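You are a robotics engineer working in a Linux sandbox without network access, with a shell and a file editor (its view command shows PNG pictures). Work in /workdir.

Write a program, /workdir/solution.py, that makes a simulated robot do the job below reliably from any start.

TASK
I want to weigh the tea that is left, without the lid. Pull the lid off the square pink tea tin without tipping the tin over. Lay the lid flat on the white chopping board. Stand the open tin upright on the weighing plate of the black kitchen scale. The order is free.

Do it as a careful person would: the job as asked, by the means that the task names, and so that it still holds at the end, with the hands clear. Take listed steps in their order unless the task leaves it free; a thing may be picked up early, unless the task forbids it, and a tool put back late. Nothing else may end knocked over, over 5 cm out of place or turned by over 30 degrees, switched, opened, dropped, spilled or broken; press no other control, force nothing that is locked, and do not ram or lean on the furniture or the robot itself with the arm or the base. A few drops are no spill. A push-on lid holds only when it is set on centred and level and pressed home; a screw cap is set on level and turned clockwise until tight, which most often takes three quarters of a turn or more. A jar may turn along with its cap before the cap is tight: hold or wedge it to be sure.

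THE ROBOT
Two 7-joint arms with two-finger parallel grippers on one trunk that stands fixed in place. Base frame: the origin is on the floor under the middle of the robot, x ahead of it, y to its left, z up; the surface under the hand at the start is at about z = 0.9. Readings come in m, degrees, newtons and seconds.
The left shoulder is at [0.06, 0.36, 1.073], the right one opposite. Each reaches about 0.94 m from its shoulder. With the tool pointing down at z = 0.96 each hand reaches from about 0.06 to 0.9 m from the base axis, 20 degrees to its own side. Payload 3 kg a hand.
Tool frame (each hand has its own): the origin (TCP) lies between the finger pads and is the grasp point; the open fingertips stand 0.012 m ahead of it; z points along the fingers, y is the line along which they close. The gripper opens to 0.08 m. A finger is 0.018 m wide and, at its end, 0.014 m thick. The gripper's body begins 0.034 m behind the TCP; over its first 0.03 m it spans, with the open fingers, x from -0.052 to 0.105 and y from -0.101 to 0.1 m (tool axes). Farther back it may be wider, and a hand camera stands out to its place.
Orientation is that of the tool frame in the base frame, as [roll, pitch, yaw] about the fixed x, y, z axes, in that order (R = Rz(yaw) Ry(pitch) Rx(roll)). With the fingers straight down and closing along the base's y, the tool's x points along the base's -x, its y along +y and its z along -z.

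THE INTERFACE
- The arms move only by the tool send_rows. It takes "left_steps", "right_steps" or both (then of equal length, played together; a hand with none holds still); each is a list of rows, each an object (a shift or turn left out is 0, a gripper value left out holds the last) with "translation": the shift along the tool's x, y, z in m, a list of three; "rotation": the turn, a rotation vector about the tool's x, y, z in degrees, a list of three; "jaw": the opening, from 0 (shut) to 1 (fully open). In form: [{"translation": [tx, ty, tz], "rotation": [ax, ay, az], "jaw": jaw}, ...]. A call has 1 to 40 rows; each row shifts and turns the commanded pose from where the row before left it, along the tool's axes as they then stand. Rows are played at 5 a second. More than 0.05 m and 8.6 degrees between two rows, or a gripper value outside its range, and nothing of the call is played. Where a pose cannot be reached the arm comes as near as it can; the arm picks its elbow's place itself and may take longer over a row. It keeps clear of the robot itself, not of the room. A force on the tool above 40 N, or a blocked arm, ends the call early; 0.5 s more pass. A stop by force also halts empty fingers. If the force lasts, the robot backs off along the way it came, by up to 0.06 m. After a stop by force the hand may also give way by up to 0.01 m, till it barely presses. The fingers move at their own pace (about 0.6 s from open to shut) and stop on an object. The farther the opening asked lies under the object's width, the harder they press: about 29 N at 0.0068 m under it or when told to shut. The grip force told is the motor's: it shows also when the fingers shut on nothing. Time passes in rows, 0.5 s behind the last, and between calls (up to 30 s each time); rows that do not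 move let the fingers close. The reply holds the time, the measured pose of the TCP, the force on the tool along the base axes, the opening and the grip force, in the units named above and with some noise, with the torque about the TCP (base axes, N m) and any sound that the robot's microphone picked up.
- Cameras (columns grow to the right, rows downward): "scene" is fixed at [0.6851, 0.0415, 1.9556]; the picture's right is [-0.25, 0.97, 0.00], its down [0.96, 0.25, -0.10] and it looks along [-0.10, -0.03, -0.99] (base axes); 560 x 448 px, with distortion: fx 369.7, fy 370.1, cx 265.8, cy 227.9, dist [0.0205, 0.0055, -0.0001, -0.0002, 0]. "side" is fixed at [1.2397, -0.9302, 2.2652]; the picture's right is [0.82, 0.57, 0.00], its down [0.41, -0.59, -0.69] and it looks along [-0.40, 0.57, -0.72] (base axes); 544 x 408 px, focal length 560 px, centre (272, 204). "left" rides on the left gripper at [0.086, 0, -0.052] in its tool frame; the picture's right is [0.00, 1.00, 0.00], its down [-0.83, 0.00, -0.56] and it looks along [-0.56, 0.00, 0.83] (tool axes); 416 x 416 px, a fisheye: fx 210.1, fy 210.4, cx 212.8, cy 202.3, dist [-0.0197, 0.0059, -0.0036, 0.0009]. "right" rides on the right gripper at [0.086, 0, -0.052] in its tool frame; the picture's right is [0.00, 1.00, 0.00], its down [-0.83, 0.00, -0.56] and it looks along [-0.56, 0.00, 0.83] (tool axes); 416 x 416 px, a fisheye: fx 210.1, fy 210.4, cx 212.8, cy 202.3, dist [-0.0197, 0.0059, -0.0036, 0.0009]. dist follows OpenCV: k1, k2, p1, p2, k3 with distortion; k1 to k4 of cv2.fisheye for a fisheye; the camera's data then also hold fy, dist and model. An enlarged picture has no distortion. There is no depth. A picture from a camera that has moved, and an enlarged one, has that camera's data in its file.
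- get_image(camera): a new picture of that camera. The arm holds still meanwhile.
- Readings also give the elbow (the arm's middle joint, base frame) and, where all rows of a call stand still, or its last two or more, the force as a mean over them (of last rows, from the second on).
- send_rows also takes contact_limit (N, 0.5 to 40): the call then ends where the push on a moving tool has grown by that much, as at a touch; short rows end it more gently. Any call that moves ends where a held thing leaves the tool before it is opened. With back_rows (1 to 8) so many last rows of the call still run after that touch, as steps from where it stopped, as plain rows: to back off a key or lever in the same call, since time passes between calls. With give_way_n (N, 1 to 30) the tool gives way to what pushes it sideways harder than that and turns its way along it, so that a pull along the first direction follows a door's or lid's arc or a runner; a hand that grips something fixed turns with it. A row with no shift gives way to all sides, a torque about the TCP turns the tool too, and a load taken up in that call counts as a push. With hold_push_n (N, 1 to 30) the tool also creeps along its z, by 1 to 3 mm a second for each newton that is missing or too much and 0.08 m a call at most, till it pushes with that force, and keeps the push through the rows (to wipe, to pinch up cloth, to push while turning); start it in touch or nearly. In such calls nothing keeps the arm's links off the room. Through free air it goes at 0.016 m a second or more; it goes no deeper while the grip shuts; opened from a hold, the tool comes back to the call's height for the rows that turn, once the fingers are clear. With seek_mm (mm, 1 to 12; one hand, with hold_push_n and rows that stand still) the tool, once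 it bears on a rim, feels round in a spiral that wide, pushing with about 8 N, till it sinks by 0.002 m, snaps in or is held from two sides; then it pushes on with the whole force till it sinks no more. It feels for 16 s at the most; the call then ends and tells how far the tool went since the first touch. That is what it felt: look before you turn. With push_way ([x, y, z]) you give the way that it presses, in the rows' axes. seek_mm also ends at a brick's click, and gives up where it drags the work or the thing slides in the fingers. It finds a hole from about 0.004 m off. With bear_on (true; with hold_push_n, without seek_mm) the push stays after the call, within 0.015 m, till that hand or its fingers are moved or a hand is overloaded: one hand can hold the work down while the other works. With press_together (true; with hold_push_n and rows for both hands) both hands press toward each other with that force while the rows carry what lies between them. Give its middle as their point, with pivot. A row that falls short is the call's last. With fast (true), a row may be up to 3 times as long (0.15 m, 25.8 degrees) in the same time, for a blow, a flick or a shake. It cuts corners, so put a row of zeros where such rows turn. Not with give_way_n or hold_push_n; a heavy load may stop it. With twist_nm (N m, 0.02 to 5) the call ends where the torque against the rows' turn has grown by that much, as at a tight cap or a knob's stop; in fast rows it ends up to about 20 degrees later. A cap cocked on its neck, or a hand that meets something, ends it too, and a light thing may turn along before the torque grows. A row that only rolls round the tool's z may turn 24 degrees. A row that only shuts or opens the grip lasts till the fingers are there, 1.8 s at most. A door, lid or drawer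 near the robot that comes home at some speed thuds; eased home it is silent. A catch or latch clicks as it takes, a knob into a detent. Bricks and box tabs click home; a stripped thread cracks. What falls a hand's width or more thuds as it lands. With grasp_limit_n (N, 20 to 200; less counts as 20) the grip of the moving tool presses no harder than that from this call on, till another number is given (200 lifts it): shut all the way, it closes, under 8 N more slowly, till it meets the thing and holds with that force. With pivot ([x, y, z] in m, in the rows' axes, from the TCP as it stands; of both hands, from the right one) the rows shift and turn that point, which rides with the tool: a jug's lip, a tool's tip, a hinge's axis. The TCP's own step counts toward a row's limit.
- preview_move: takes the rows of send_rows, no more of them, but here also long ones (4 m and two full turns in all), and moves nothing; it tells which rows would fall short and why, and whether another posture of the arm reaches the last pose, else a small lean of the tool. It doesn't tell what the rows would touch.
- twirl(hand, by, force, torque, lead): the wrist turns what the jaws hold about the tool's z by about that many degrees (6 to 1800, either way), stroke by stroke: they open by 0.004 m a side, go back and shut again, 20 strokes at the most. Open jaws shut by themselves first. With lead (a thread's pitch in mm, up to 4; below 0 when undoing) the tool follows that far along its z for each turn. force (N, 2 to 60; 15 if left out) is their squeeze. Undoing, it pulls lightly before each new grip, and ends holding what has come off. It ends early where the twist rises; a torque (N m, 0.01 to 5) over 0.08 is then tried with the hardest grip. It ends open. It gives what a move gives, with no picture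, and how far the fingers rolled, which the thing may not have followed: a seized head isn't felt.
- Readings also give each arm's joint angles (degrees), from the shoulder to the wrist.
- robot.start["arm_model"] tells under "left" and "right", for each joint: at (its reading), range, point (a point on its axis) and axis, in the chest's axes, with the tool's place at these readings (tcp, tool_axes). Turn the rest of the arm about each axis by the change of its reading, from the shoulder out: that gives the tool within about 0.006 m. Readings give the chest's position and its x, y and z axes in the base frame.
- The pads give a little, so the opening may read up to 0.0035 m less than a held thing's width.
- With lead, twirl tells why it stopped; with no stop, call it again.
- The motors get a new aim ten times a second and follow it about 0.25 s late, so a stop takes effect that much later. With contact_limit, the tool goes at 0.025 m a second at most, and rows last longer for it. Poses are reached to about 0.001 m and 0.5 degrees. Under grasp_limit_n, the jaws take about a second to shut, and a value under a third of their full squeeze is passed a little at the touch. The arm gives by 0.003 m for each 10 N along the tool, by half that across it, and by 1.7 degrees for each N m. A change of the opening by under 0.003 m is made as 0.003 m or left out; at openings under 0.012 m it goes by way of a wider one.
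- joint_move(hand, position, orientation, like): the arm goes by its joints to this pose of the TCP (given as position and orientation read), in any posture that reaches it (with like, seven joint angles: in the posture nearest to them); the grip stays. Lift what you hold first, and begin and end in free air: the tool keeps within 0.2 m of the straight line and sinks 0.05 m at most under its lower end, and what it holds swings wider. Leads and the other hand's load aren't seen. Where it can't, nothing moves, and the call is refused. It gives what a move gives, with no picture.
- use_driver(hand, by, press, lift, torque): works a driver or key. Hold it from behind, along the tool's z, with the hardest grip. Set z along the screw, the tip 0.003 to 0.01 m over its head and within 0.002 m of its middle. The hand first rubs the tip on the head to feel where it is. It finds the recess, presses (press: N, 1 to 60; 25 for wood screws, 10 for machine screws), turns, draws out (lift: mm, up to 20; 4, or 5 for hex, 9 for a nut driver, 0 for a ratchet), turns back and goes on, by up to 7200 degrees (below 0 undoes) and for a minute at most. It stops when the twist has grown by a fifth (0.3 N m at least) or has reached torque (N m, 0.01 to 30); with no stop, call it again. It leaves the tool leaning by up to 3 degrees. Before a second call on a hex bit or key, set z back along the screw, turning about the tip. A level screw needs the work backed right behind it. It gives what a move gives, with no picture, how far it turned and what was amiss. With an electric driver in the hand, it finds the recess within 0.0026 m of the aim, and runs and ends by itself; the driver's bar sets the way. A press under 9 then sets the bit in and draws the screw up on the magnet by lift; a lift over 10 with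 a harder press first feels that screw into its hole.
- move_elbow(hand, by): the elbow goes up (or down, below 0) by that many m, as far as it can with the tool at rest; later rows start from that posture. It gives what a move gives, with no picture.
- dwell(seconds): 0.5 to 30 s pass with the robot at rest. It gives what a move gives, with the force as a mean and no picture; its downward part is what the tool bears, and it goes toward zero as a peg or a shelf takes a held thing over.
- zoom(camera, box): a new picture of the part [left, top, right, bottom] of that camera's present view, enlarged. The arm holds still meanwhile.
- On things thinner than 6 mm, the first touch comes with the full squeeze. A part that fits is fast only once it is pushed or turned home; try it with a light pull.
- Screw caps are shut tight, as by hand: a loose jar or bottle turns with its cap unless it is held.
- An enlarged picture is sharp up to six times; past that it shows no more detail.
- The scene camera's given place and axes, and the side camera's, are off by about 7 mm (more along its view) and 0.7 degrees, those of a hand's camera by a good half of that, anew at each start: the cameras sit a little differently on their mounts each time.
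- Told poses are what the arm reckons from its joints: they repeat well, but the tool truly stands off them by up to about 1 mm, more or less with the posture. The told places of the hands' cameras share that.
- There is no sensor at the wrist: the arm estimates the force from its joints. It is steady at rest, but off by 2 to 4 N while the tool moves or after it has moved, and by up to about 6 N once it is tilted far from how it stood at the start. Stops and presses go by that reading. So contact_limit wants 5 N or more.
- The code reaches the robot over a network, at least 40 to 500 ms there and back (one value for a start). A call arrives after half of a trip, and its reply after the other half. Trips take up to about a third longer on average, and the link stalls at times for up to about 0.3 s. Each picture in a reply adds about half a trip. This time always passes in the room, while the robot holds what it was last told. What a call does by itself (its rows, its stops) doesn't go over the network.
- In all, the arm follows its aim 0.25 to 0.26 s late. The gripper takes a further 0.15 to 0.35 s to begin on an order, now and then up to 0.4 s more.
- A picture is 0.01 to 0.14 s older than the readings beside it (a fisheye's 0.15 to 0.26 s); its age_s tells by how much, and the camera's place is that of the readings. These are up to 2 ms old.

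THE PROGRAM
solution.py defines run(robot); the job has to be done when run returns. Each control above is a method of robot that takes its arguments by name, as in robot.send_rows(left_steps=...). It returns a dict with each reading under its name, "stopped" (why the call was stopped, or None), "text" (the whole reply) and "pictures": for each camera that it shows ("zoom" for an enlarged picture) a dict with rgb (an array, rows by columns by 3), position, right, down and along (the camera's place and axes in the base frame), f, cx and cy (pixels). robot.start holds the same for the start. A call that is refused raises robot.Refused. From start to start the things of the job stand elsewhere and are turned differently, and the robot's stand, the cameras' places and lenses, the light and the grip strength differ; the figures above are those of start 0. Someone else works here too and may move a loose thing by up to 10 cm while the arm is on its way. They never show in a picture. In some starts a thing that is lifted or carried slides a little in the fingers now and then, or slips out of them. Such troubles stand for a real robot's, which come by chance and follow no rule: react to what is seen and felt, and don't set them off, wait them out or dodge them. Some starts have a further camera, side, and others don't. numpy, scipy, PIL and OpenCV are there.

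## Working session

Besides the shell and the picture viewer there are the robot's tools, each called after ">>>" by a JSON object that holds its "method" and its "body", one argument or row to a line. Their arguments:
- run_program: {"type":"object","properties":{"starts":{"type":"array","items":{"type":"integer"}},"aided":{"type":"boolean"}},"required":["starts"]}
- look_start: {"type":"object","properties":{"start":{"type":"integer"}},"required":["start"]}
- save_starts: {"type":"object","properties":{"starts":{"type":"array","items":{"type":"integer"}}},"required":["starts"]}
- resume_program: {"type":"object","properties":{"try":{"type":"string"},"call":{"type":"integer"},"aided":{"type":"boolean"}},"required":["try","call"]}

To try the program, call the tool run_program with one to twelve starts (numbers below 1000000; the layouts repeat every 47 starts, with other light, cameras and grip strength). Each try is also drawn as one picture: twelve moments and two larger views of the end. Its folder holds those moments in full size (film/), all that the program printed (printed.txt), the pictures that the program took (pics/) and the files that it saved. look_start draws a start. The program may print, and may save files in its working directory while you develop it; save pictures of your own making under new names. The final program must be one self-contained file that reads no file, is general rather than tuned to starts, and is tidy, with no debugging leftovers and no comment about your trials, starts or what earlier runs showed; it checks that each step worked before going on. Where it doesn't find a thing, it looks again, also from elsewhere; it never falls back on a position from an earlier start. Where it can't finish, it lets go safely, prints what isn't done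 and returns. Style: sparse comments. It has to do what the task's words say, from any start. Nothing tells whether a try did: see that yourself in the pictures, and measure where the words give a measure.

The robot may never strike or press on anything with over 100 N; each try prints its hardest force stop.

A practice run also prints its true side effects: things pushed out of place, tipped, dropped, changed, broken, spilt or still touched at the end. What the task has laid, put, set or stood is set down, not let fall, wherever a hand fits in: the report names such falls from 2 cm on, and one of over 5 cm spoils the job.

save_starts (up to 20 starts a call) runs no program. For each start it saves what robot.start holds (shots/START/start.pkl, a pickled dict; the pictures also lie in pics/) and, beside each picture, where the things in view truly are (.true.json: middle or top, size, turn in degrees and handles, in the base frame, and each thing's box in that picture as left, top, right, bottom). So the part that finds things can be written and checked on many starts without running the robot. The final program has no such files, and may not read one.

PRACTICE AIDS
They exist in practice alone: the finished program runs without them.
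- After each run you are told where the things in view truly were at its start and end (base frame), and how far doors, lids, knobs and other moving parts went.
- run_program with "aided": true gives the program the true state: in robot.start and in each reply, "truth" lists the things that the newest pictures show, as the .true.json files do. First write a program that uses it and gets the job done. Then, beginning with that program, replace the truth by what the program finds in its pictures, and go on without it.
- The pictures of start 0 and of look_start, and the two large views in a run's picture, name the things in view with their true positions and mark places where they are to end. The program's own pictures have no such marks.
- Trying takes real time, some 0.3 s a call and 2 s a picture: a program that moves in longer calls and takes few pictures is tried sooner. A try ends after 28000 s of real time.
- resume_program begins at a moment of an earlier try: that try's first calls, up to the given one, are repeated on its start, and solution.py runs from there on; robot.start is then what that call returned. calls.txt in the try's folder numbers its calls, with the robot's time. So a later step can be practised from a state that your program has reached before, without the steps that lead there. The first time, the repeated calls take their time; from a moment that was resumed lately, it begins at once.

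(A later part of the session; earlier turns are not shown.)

View /workdir/dev/m1.png

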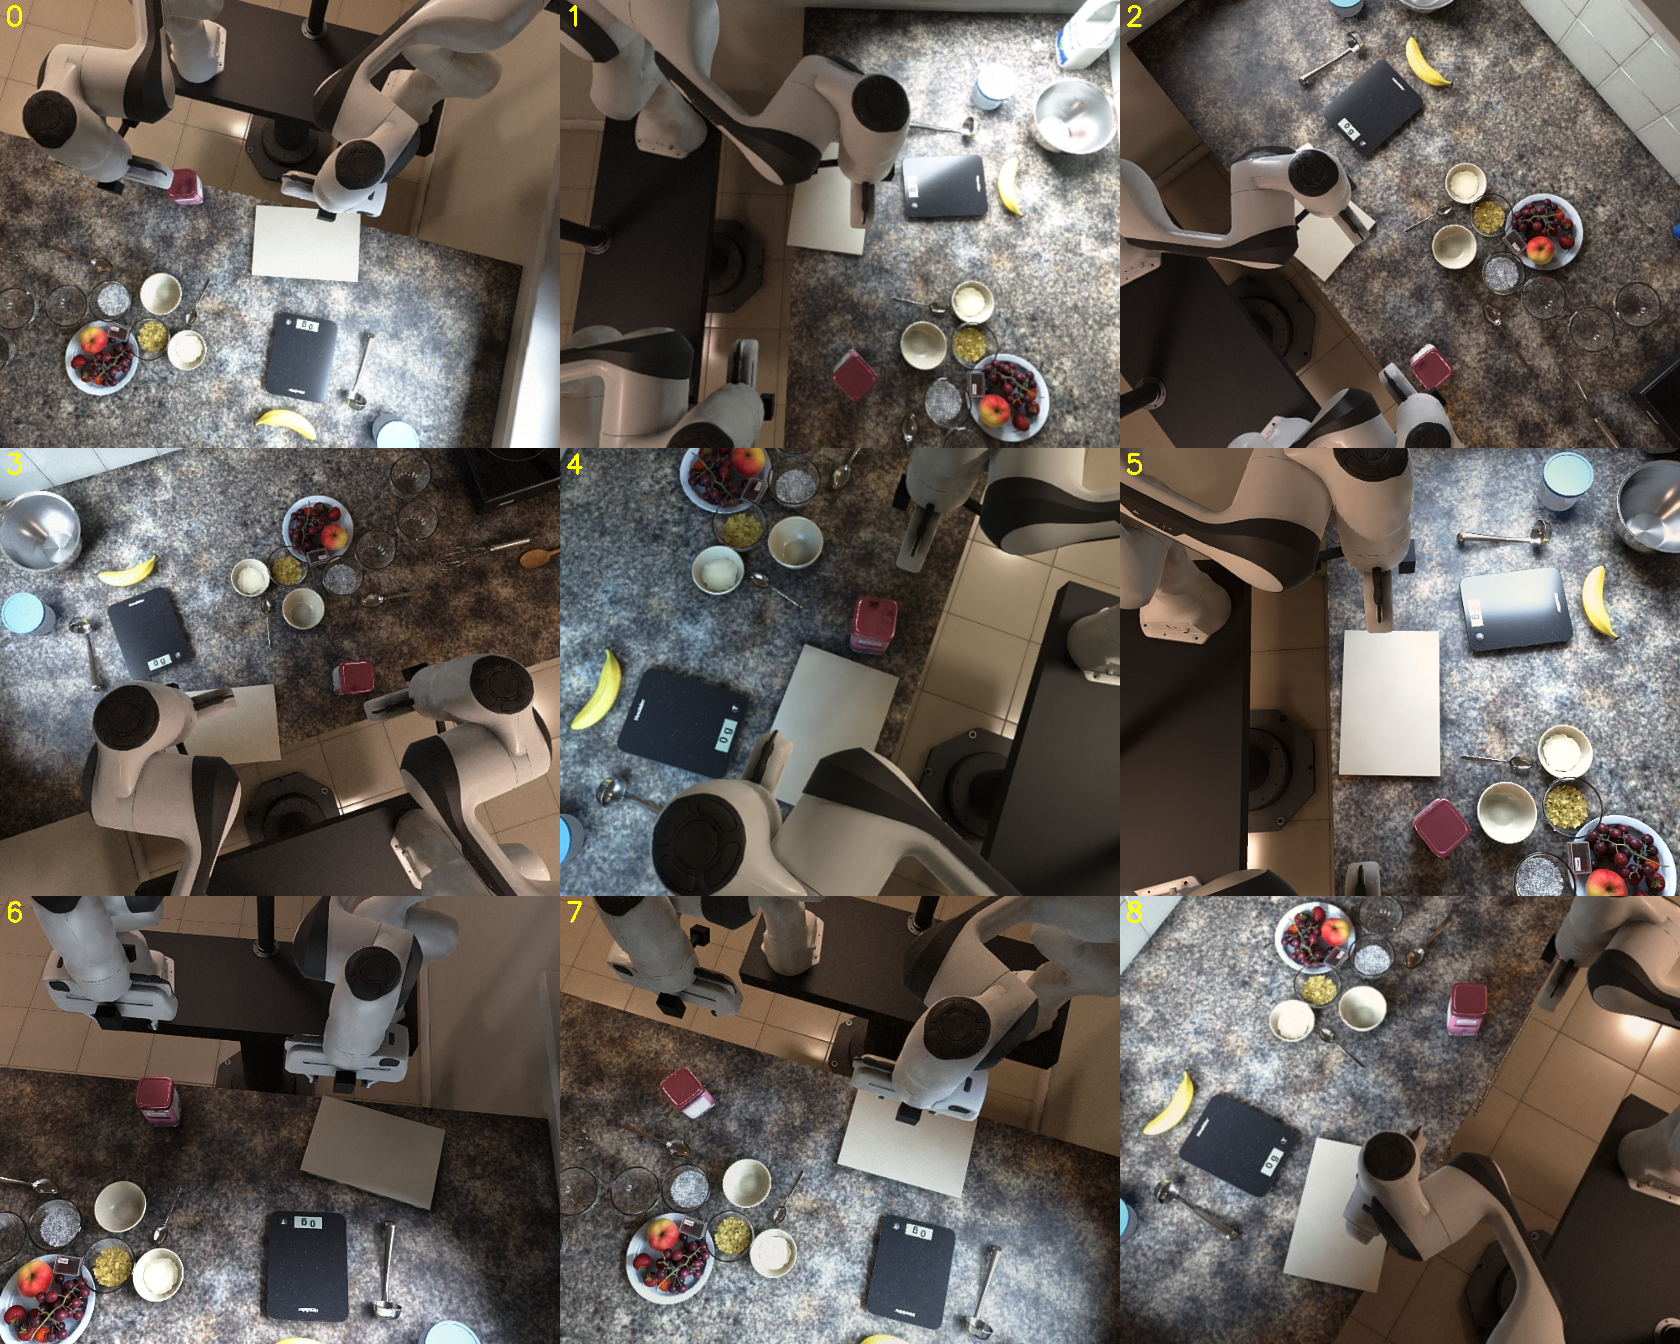

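View /workdir/dev/m2.png

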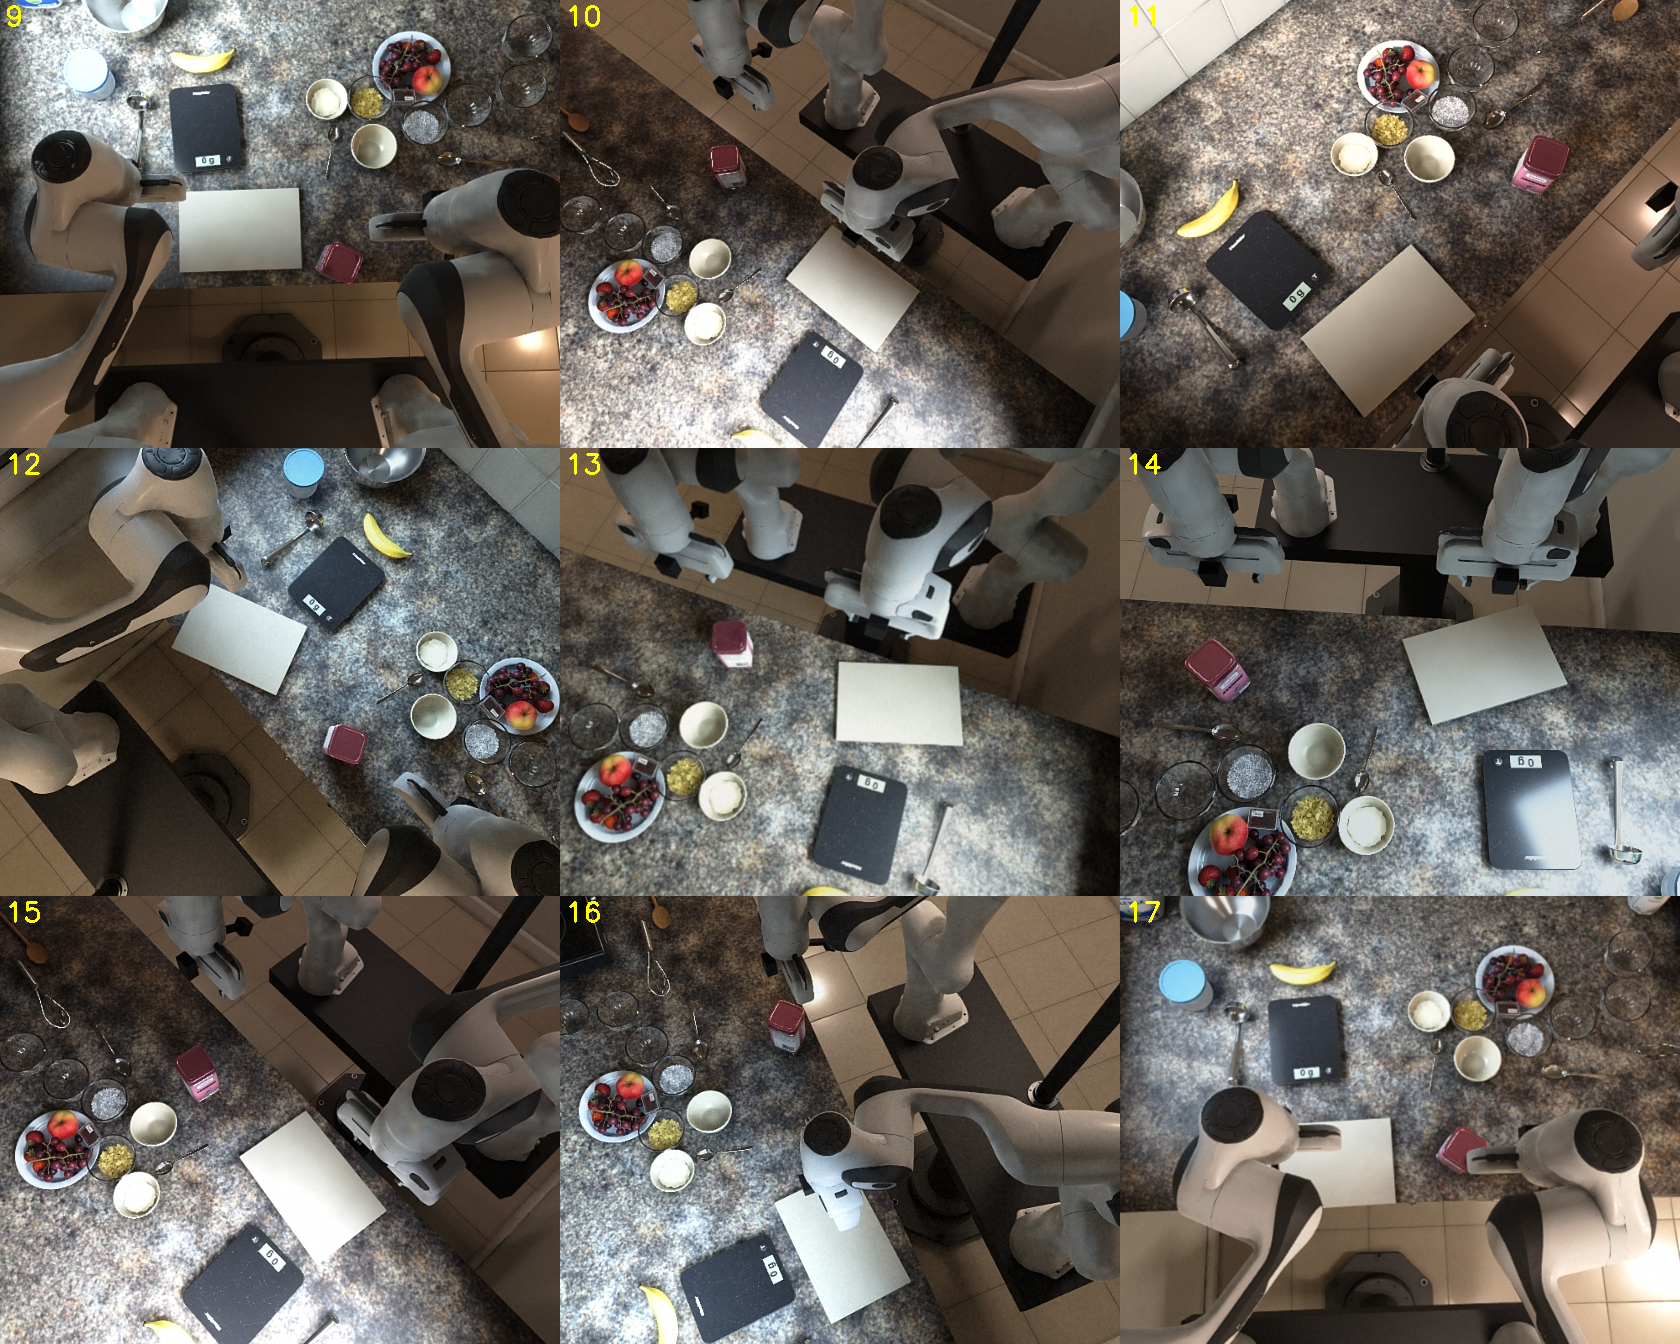

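```bash
cd /workdir; cat > dev/crop.py <<'E'
import sys,cv2,numpy as np,pickle,json
ims=[]
for s in range(20):
    d=pickle.load(open(f'shots/{s}/start.pkl','rb'))
    for cam in ('right',):
        th=[t for t in json.load(open(f'shots/{s}/pics/000_{cam}.true.json'))['things'] if t['name']=='lid']
        if not th: continue
        b=th[0]['box']; cx=(b[0]+b[2])//2; cy=(b[1]+b[3])//2
        im=cv2.copyMakeBorder(d['pictures'][cam]['rgb'][:,:,::-1],70,70,70,70,0)[cy:cy+140,cx:cx+140]
        im=cv2.resize(im,(350,350),interpolation=cv2.INTER_CUBIC); cv2.putText(im,str(s),(5,25),0,0.9,(0,255,255),2); ims.append(im)
while len(ims)%5: ims.append(ims[0]*0)
cv2.imwrite('dev/c.png',np.vstack([np.hstack(ims[i:i+5]) for i in range(0,len(ims),5)]))
E
python3 dev/crop.py
```

```text
(no output)
```

View /workdir/dev/c.png

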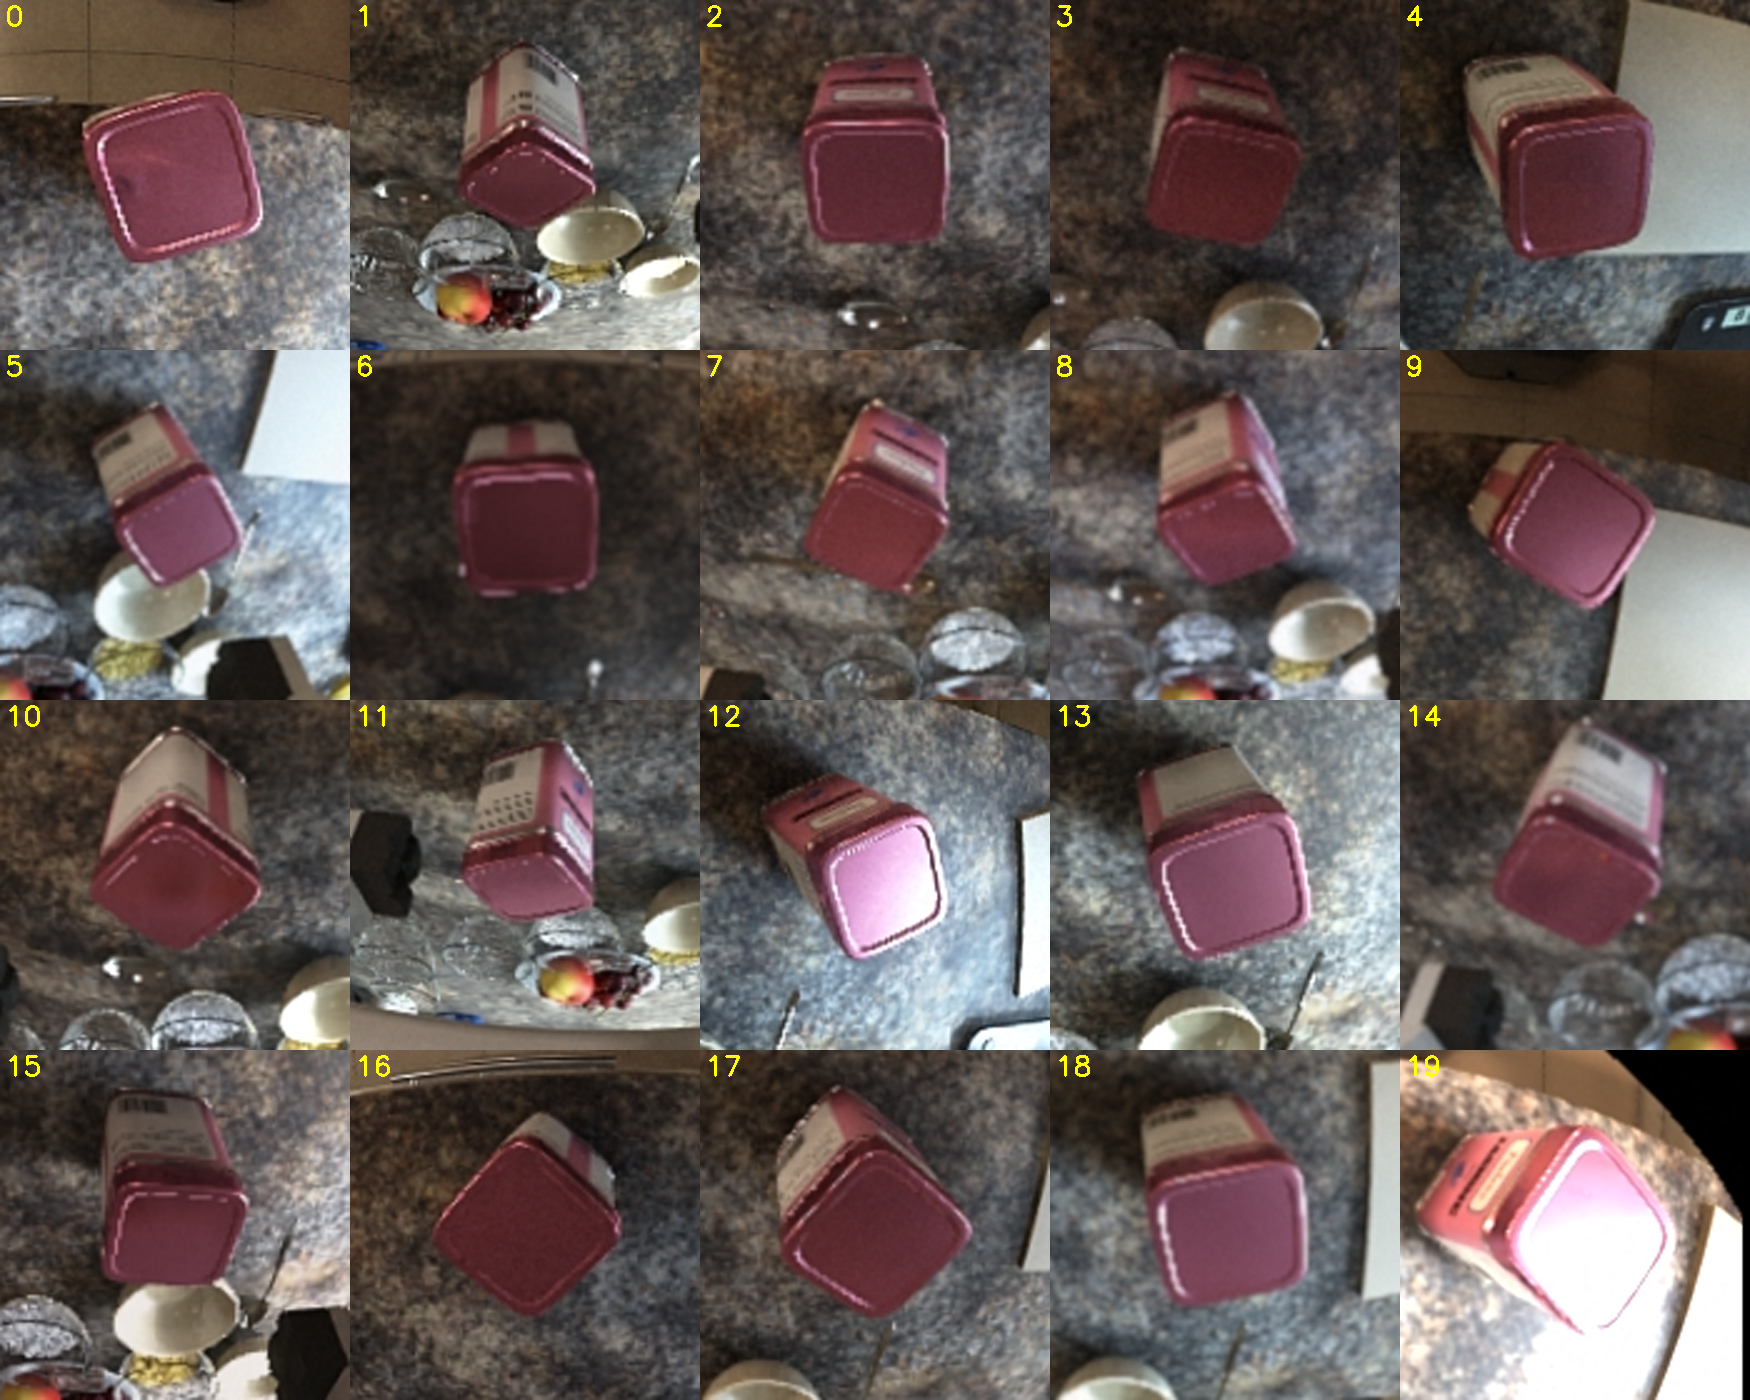

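```bash
cd /workdir; cat > dev/lib.py <<'E'
import numpy as np, cv2, pickle
from scipy.spatial.transform import Rotation as Rot
def Rof(o): return Rot.from_euler('xyz',o,degrees=True).as_matrix()
def eul(R): return Rot.from_matrix(R).as_euler('xyz',degrees=True).tolist()
def Rz(a): return Rot.from_euler('z',a,degrees=True).as_matrix()
def Ry(a): return Rot.from_euler('y',a,degrees=True).as_matrix()
def Rx(a): return Rot.from_euler('x',a,degrees=True).as_matrix()
DOWN=np.diag([-1.,1,-1])
class Bot:
    def __init__(s,robot):
        s.r=robot; s.last=robot.start
    def pose(s,h): return np.array(s.last[h+'_position']),Rof(s.last[h+'_orientation'])
    def rows(s,p0,R0,p1,R1,step=0.04,deg=8,jaw=None):
        rv=Rot.from_matrix(R0.T@R1).as_rotvec(degrees=True)
        n=int(max(1,np.ceil(np.linalg.norm(p1-p0)/step),np.ceil(np.linalg.norm(rv)/deg)))
        out=[];R=R0
        for i in range(n):
            r={'translation':(R.T@(p1-p0)/n).tolist(),'rotation':(rv/n).tolist()}
            if jaw is not None: r['jaw']=jaw
            out.append(r); R=R@Rot.from_rotvec(rv/n,degrees=True).as_matrix()
        return out
    def go(s,h,p,R=None,step=0.04,deg=8,jaw=None,**k):
        p0,R0=s.pose(h); R=R0 if R is None else R
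        rows=s.rows(p0,R0,np.array(p,float),R,step,deg,jaw)
        for i in range(0,len(rows),40):
            s.last=s.r.send_rows(**{h+'_steps':rows[i:i+40]},**k)
            if s.last['stopped']: break
        s.show(h,p); return s.last
    def jaw(s,h,j,**k):
        s.last=s.r.send_rows(**{h+'_steps':[{'jaw':j}]},**k); s.show(h); return s.last
    def show(s,h,p=None):
        l=s.last
        print(h,None if p is None else np.round(p,4).tolist(),'->',l[h+'_position'],l[h+'_orientation'],'F',l[h+'_force'],'M',l[h+'_moment'],'w',l[h+'_grip_width'],l[h+'_finger_force'],'q',l[h+'_joint angles'],'stop',l['stopped'])
def truth(d,name):
    return [t for t in d['truth'] if t['name']==name]
def project(c,P):
    P=np.asarray(P,float); d=P-c['position']
    x,y,z=d@c['right'],d@c['down'],d@c['along']
    m=c.get('model'); k=c.get('dist')
    if m=='fisheye':
        r=np.hypot(x,y); t=np.arctan2(r,z); t2=t*t
        s=t*(1+t2*(k[0]+t2*(k[1]+t2*(k[2]+t2*k[3]))))/np.maximum(r,1e-9)
        u,v=x*s,y*s
    else:
        u,v=x/z,y/z
        if m=='radial':
            r2=u*u+v*v; s=1+r2*(k[0]+r2*(k[1]+r2*k[4]))
            u,v=u*s+2*k[2]*u*v+k[3]*(r2+2*u*u),v*s+k[2]*(r2+2*v*v)+2*k[3]*u*v
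    return np.stack([c['cx']+c['f']*u,c['cy']+c.get('fy',c['f'])*v],-1)
E
cat > dev/e1.py <<'E'
def run(robot):
    b=Bot(robot)
    print(robot.start['truth'])
    tr=robot.start['truth']
    if isinstance(tr,dict): tr=tr['things']
    lid=[t for t in tr if t['name']=='lid'][0]
    c=np.array(lid['centre']); yaw=(lid['yaw']+45)%90-45
    R=Rz(yaw)@DOWN
    keep=[]
    def zoom(cam,P,half):
        pic=robot.get_image(camera=cam)['pictures'][cam]
        u=project(pic,P)
        r=robot.zoom(camera=cam,box=[int(u[0]-half),int(u[1]-half),int(u[0]+half),int(u[1]+half)])
        keep.append((pic,r['pictures']['zoom']))
        print(r['text'])
    r=b.go('right',c+[0,0,0.12]+Rz(yaw)@[0.086,0,0],R); print(r['text'], r.keys(), r['pictures'].keys())
    zoom('right',c,70)
    b.go('right',c+[0,0,0.04],R)
    zoom('right',c,100)
    b.go('right',c+[0,0,0.1],R)
    R2=Rz(yaw)@Ry(-30)@DOWN
    b.go('right',c+Rz(yaw)@[-0.08,0,0.05],R2)
    zoom('right',c,60)
    R2=Rz(yaw)@Ry(-50)@DOWN
    b.go('right',c+Rz(yaw)@[-0.10,0,0.05],R2)
    zoom('right',c,60)
    zoom('side',c,40)
    pickle.dump(keep,open('keep.pkl','wb'))
E
cat dev/lib.py dev/e1.py > solution.py
```

```text
(no output)
```

>>> {"method": "run_program", "body": {
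  "starts": [0],
  "aided": true
}}

```text
start 0: the program ran to its end; ended at 11 s after 15 calls; force stops 0; side effects: none; picture: runs/002_start0/film.png
truly, at the start (base frame, m): tea tin middle [0.524, -0.225, 0.956], turned 109.0 degrees; lid middle [0.524, -0.225, 1.007], turned 109.0 degrees; chopping board top [0.584, 0.138, 0.912], turned -79.0 degrees; kitchen scale pan top [0.908, 0.201, 0.918], turned -86.0 degrees; chopping board middle [0.584, 0.138, 0.906], turned -79.0 degrees; kitchen scale tare button middle [0.808, 0.139, 0.919], slid to -0.0 (shut 0.0, open 0.002); deep china bowl middle [0.818, -0.212, 0.926], turned -90.0 degrees; spoon middle [0.782, -0.465, 0.909], turned 85.0 degrees; glass sugar bowl middle [0.87, -0.338, 0.926], turned -90.0 degrees; teaspoon middle [0.818, -0.115, 0.907], turned -10.0 degrees
truly, at the end (base frame, m): tea tin middle [0.524, -0.225, 0.956], turned 109.0 degrees; lid middle [0.524, -0.225, 1.007], turned 109.0 degrees; chopping board top [0.584, 0.138, 0.912], turned -79.0 degrees; kitchen scale pan top [0.908, 0.201, 0.918], turned -86.0 degrees; chopping board middle [0.584, 0.138, 0.906], turned -79.0 degrees; kitchen scale tare button middle [0.808, 0.139, 0.919], slid to -0.0 (shut 0.0, open 0.002); deep china bowl middle [0.818, -0.212, 0.926], turned -90.0 degrees; spoon middle [0.782, -0.465, 0.909], turned 85.0 degrees; top counter drawer middle [0.732, -0.4, 0.771], slid to 0.0 (shut 0.0, open 0.475)
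truly, parts that move: kitchen scale tare button slides from 0 (shut) to 2 (open) mm: -0 at the start, -0 to -0 on the way, -0 at the end; top counter drawer slides from 0 (shut) to 475 (open) mm: 0 at the start, 0 to 0 on the way, 0 at the end
029, 0.014], 'yaw': -10.0, 'tilt': 0, 'foot_top_z': [0.9, 0.914], 'handles': [[0.799, -0.112, 0.907]]}]
right [0.6053, -0.197, 1.127] -> [0.6053, -0.1967, 1.127] [-179.9, -0.3, -160.8] F [2.6, -2.6, 2.6] M [0.25, 0.19, -0.05] w 0.0799 0.0 q [9.3, 2.0, 7.5, 107.7, -0.4, 70.7, -2.2] stop None
time_s: 1.5
left_position: [0.5056, 0.1327, 1.1722]
left_orientation: [179.9, 0.0, -179.9]
left_force: [0.1, -0.3, 0.5]
left_moment: [0.2, 0.0, -0.06]
left_grip_width: 0.0799
left_finger_force: 0.0
left_joint angles: [20.6, -11.1, 5.8, 116.1, 1.1, 75.0, 26.1]
left_elbow: [0.075, 0.345, 1.399]
right_position: [0.6053, -0.1967, 1.127]
right_orientation: [-179.9, -0.3, -160.8]
right_force: [2.6, -2.6, 2.6]
right_moment: [0.25, 0.19, -0.05]
right_grip_width: 0.0799
right_finger_force: 0.0
right_joint angles: [9.3, 2.0, 7.5, 107.7, -0.4, 70.7, -2.2]
right_elbow: [0.1498, -0.3341, 1.386]
right joints allow a turn about the tool's z of: [120.0, -200.0]
chest position: [-0.0002, -0.0001, 1.073]
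chest axes: [[1.0, 0.0, 0.0003], [0.0, 1.0, 0.0001], [-0.0003, -0.0001, 1.0]] dict_keys(['stopped', 'text', 'time_s', 'left_position', 'left_orientation', 'left_force', 'left_moment', 'left_grip_width', 'left_finger_force', 'left_joint angles', 'left_elbow', 'right_position', 'right_orientation', 'right_force', 'right_moment', 'right_grip_width', 'right_finger_force', 'right_joint angles', 'right_elbow', "right joints allow a turn about the tool's z of", 'chest position', 'chest axes', 'truth', 'pictures']) dict_keys([])
1.65 times; it has an f, cx and cy of its own
right [0.524, -0.225, 1.047] -> [0.5239, -0.2243, 1.0465] [-179.9, 0.3, -161.0] F [3.6, -1.1, 3.6] M [0.2, 0.45, -0.05] w 0.0799 0.0 q [9.1, -9.5, 7.1, 133.3, 1.3, 55.9, -3.7] stop None
1.60 times; it has an f, cx and cy of its own
right [0.524, -0.225, 1.107] -> [0.5236, -0.2257, 1.1068] [-179.9, 0.2, -161.0] F [3.0, -1.9, 2.0] M [0.2, 0.21, -0.09] w 0.0799 0.2 q [9.0, -12.9, 6.7, 127.5, 1.5, 65.0, -4.1] stop None
right [0.4484, -0.251, 1.057] -> [0.4484, -0.2499, 1.0577] [179.9, 29.9, -161.4] F [1.8, -0.3, 2.0] M [-0.06, 0.4, 0.21] w 0.0799 0.0 q [13.1, -36.9, 3.8, 166.5, 9.5, 20.7, -10.0] stop None
3.11 times; it has an f, cx and cy of its own
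right [0.4294, -0.2576, 1.057] -> [0.4297, -0.2585, 1.0564] [179.6, 49.9, -161.1] F [2.7, -1.3, 2.2] M [0.0, 0.56, 0.33] w 0.0799 0.1 q [-6.9, -45.3, 37.9, 168.7, 99.0, 14.9, -77.2] stop None
3.26 times; it has an f, cx and cy of its own
5.10 times; it has an f, cx and cy of its own
```

```bash
cd /workdir; ls -R runs/002_start0; cat runs/002_start0/calls.txt; cd runs/002_start0; python3 -c "
import pickle,cv2,numpy as np
k=pickle.load(open('keep.pkl','rb'))
ims=[cv2.resize(z['rgb'][:,:,::-1],(600,600),interpolation=cv2.INTER_CUBIC) for p,z in k]
print([z['rgb'].shape for p,z in k]); print({a:b for a,b in k[0][1].items() if a!='rgb'})
ims.append(cv2.resize(k[1][0]['rgb'][:,:,::-1],(600,600)))
cv2.imwrite('/workdir/dev/c.png',np.vstack([np.hstack(ims[:3]),np.hstack(ims[3:])]))
"
```

```text
runs/002_start0:
calls.txt
film
film.png
keep.pkl
pics
printed.txt
solution.py

runs/002_start0/film:
00_0s.png
01_0s.png
02_5s.png
03_5s.png
04_5s.png
05_5s.png
06_10s.png
07_10s.png
08_10s.png
09_10s.png
10_11s.png
11_11s.png

runs/002_start0/pics:
000_left.json
000_left.png
000_right.json
000_right.png
000_scene.json
000_scene.png
000_side.json
000_side.png
002_right.json
002_right.png
003_zoom.json
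003_zoom.png
005_right.json
005_right.png
006_zoom.json
006_zoom.png
010_right.json
010_right.png
011_zoom.json
011_zoom.png
013_right.json
013_right.png
015_zoom.json
015_zoom.png
016_side.json
016_side.png
017_zoom.json
017_zoom.png
1 1.5 s send_rows
2 1.7 s get_image
3 2.1 s zoom
4 3.5 s send_rows
5 3.7 s get_image
6 4.0 s zoom
7 5.2 s send_rows
8 6.8 s send_rows
9 7.0 s get_image
10 7.3 s zoom
11 10.1 s send_rows
12 10.3 s get_image
13 10.6 s zoom
14 10.9 s get_image
15 11.2 s zoom
[(416, 416, 3), (416, 416, 3), (416, 416, 3), (416, 416, 3), (408, 544, 3)]
{'position': array([ 0.5231, -0.2245,  1.1795]), 'right': array([-3.250e-01,  9.457e-01, -8.000e-04]), 'down': array([0.7835, 0.2697, 0.5598]), 'along': array([ 0.5297,  0.1813, -0.8286]), 'f': 347.7, 'cx': 210.2, 'cy': 507.7, 'age_s': 0.189}
```

View /workdir/dev/c.png

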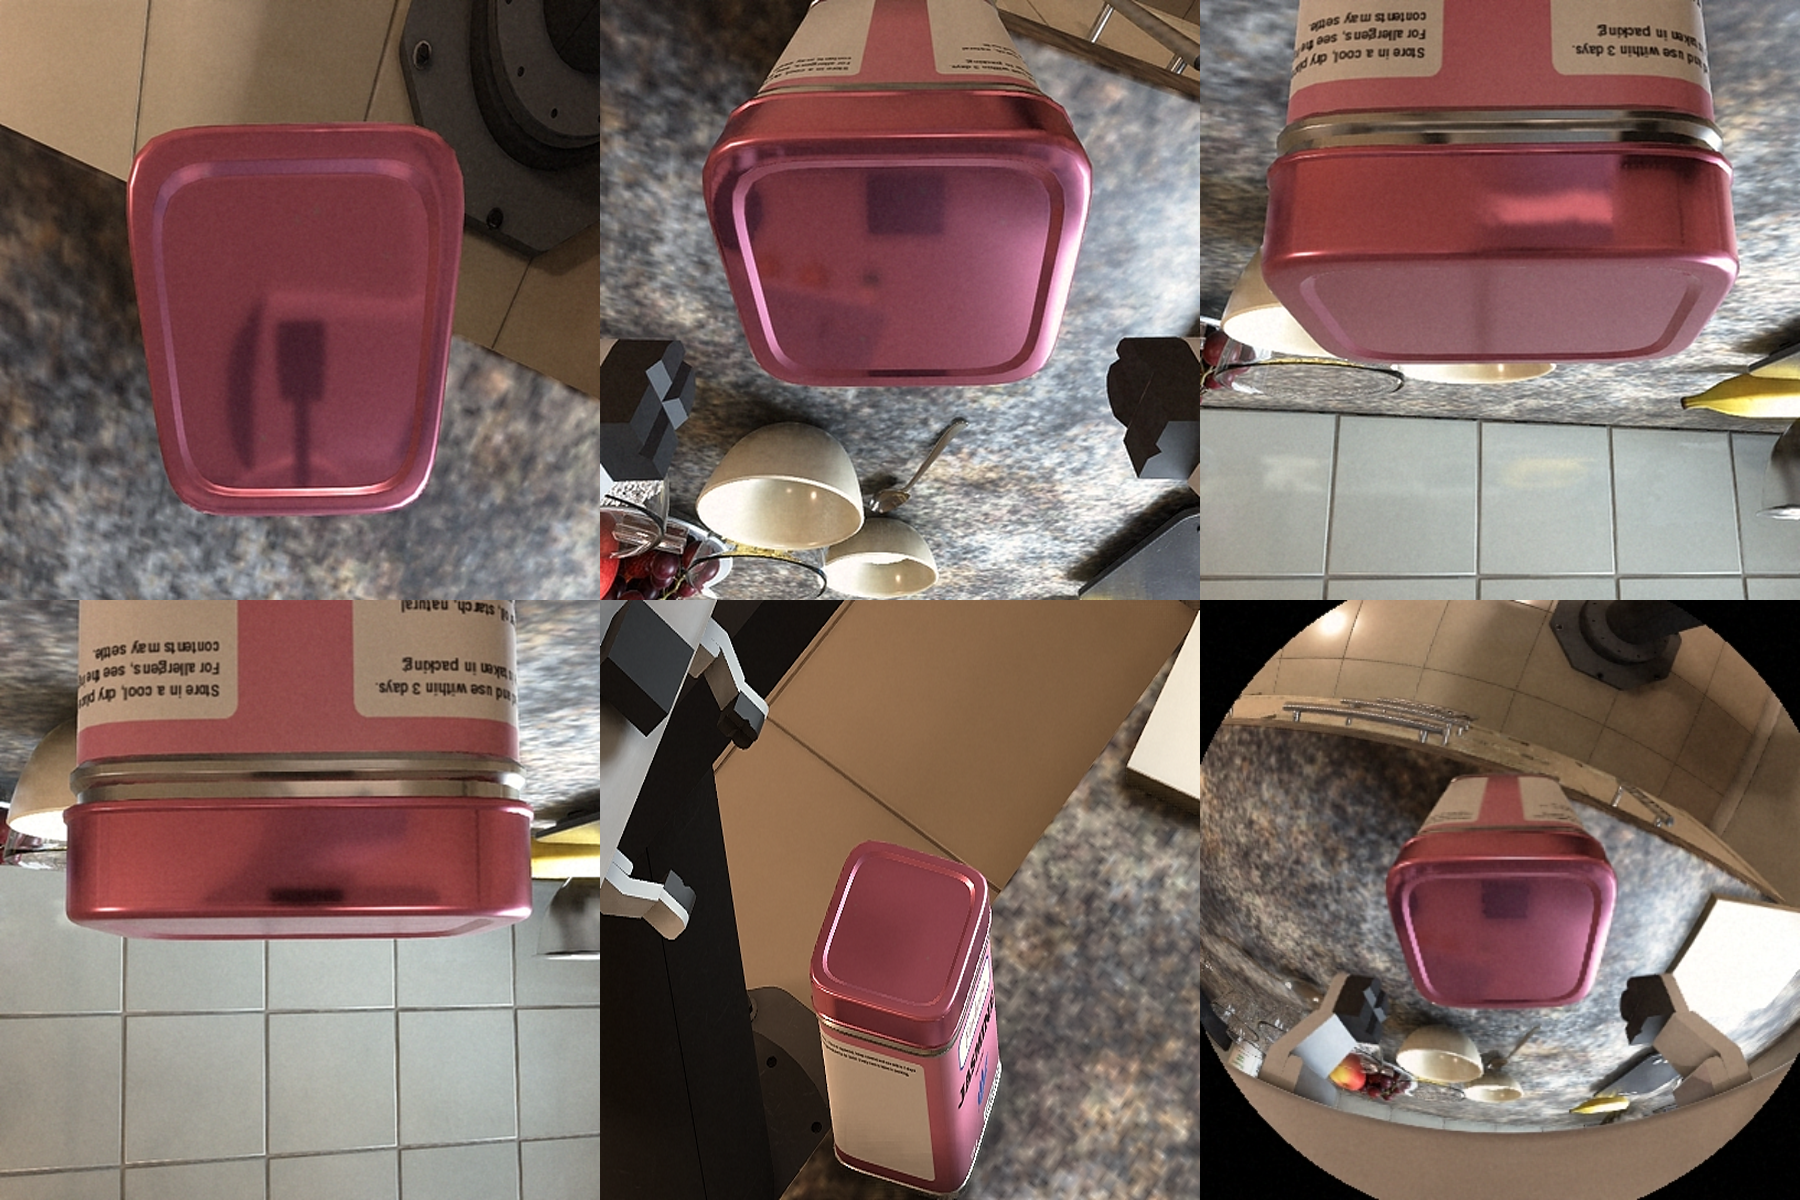

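View /workdir/runs/002_start0/film.png

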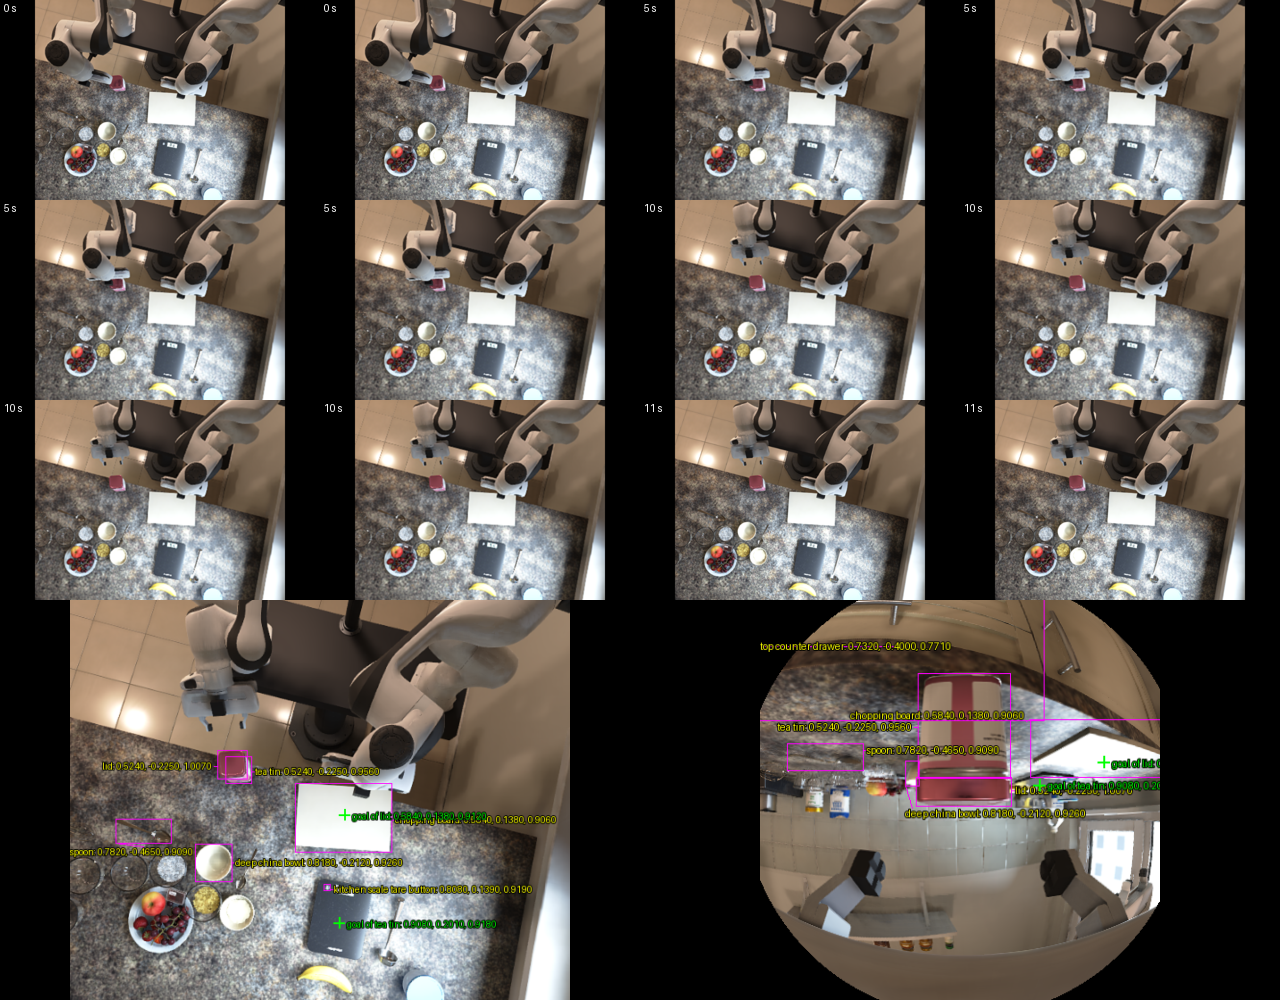

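```bash
cd /workdir; cat > dev/meas.py <<'E'
import sys; sys.path.insert(0,'dev')
from lib import *
k=pickle.load(open('runs/002_start0/keep.pkl','rb'))
c=np.array([0.524,-0.225,0]); R=Rz(19)
def rect(cam,o,a,b,half=0.05,res=0.000125):
    g=np.arange(-half,half,res); A,B=np.meshgrid(g,g)
    P=o+A[...,None]*a+B[...,None]*b
    u=project(cam,P).astype(np.float32)
    im=cv2.remap(cam['rgb'][:,:,::-1].copy(),u[...,0],u[...,1],cv2.INTER_CUBIC)
    for t in np.arange(-0.04,0.041,0.005):
        x=int((t+half)/res)
        cv2.line(im,(x,0),(x,799),(0,255,0) if round(t*1000)%20==0 else (80,160,80),1); cv2.line(im,(0,x),(799,x),(0,255,0) if round(t*1000)%20==0 else (80,160,80),1)
    return im
a=rect(k[0][1],c+[0,0,1.015],R[:,1],R[:,0])
b=rect(k[3][1],c+[0,0,1.0]-R[:,0]*0.028,R[:,1],np.array([0,0,-1.]))
cv2.imwrite('dev/c.png',np.hstack([a,b]))
E
python3 dev/meas.py
```

```text
(no output)
```

View /workdir/dev/c.png

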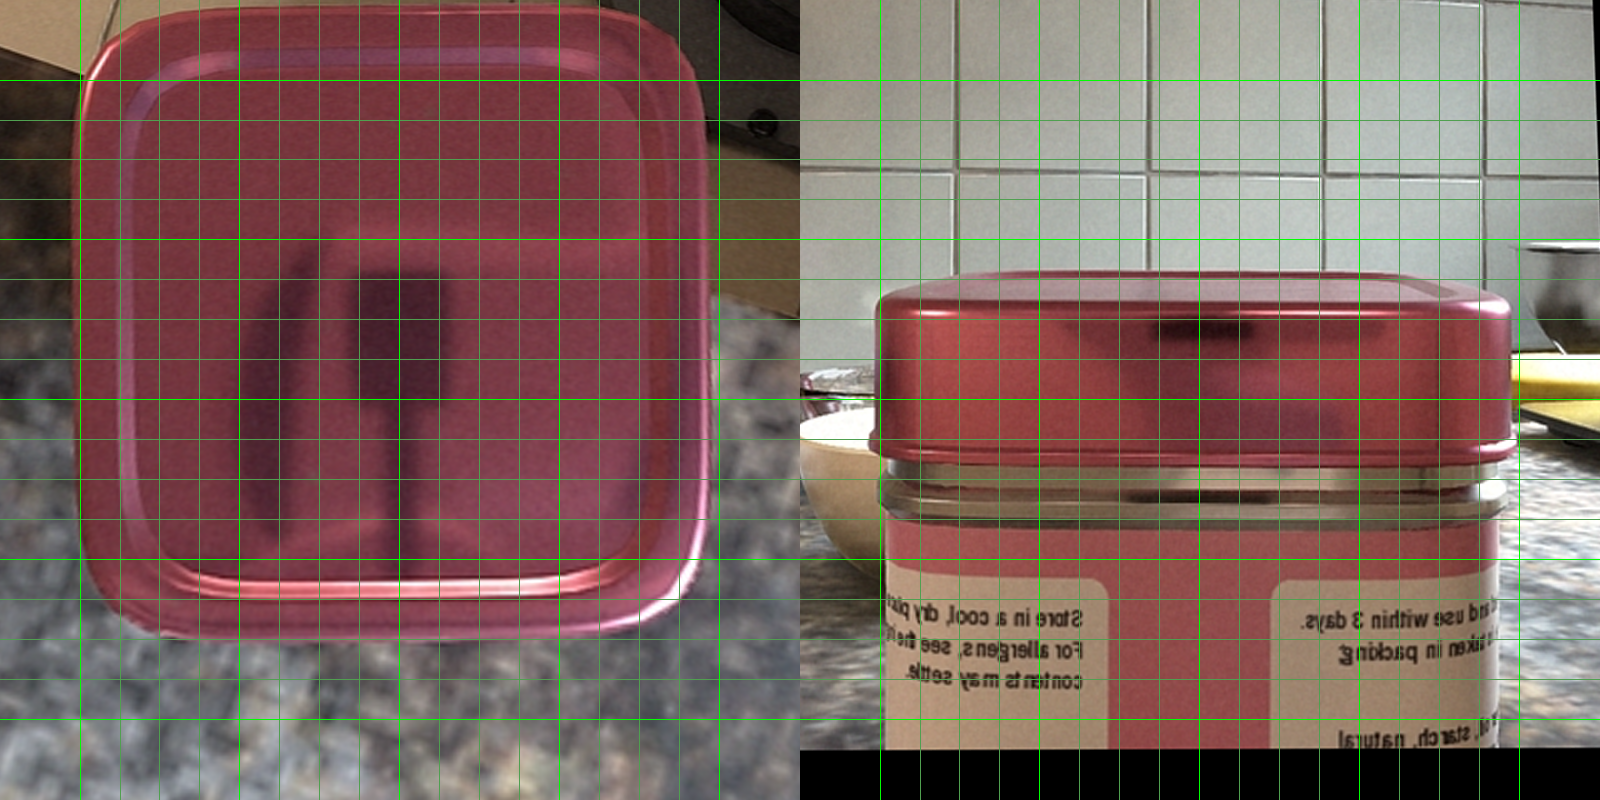

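```bash
cd /workdir; cat > dev/e2.py <<'E'
def run(robot):
    b=Bot(robot)
    tr=robot.start['truth']
    lid=[t for t in tr if t['name']=='lid'][0]
    c=np.array(lid['centre']); yaw=(lid['yaw']+45)%90-45
    R=Rz(yaw)@DOWN
    keep=[]
    def zoom(cam,P,half):
        r=robot.get_image(camera=cam)
        print([(t['name'],t['centre'],t['yaw'],t['tilt']) for t in r['truth'] if t['name'] in('lid','tea tin')])
        pic=r['pictures'][cam]
        u=project(pic,P)
        r=robot.zoom(camera=cam,box=[int(u[0]-half),int(u[1]-half),int(u[0]+half),int(u[1]+half)])
        keep.append((pic,r['pictures']['zoom']))
    b.go('right',c+[0,0,0.06],R)
    b.go('right',c+[0,0,0.025],R,step=0.01)
    b.go('right',c+[0,0,0.025],R)
    zoom('right',c,110)
    b.go('right',c+[0,0,0.003],R,step=0.002,contact_limit=6)
    zoom('right',c,110)
    zoom('side',c,40)
    b.jaw('right',0)
    b.last=robot.dwell(seconds=1); b.show('right')
    zoom('right',c,110)
    b.go('right',c+[0,0,0.013],R,step=0.002)
    b.last=robot.dwell(seconds=1); b.show('right')
    zoom('side',c,40)
    b.go('right',c+[0,0,0.023],R,step=0.002)
    b.last=robot.dwell(seconds=3); b.show('right')
    zoom('side',c,40)
    b.go('right',c+[0,0,0.003],R,step=0.002,contact_limit=6)
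    b.jaw('right',1)
    b.go('right',c+[0,0,0.06],R,step=0.01)
    pickle.dump(keep,open('keep.pkl','wb'))
E
cat dev/lib.py dev/e2.py > solution.py
cat > dev/showkeep.py <<'E'
import pickle,cv2,numpy as np,sys
k=pickle.load(open(sys.argv[1]+'/keep.pkl','rb'))
ims=[cv2.resize(z['rgb'][:,:,::-1],(560,560),interpolation=cv2.INTER_CUBIC) for p,z in k]
while len(ims)%3: ims.append(ims[0]*0)
cv2.imwrite('/workdir/dev/c.png',np.vstack([np.hstack(ims[i:i+3]) for i in range(0,len(ims),3)]))
E
```

```text
(no output)
```

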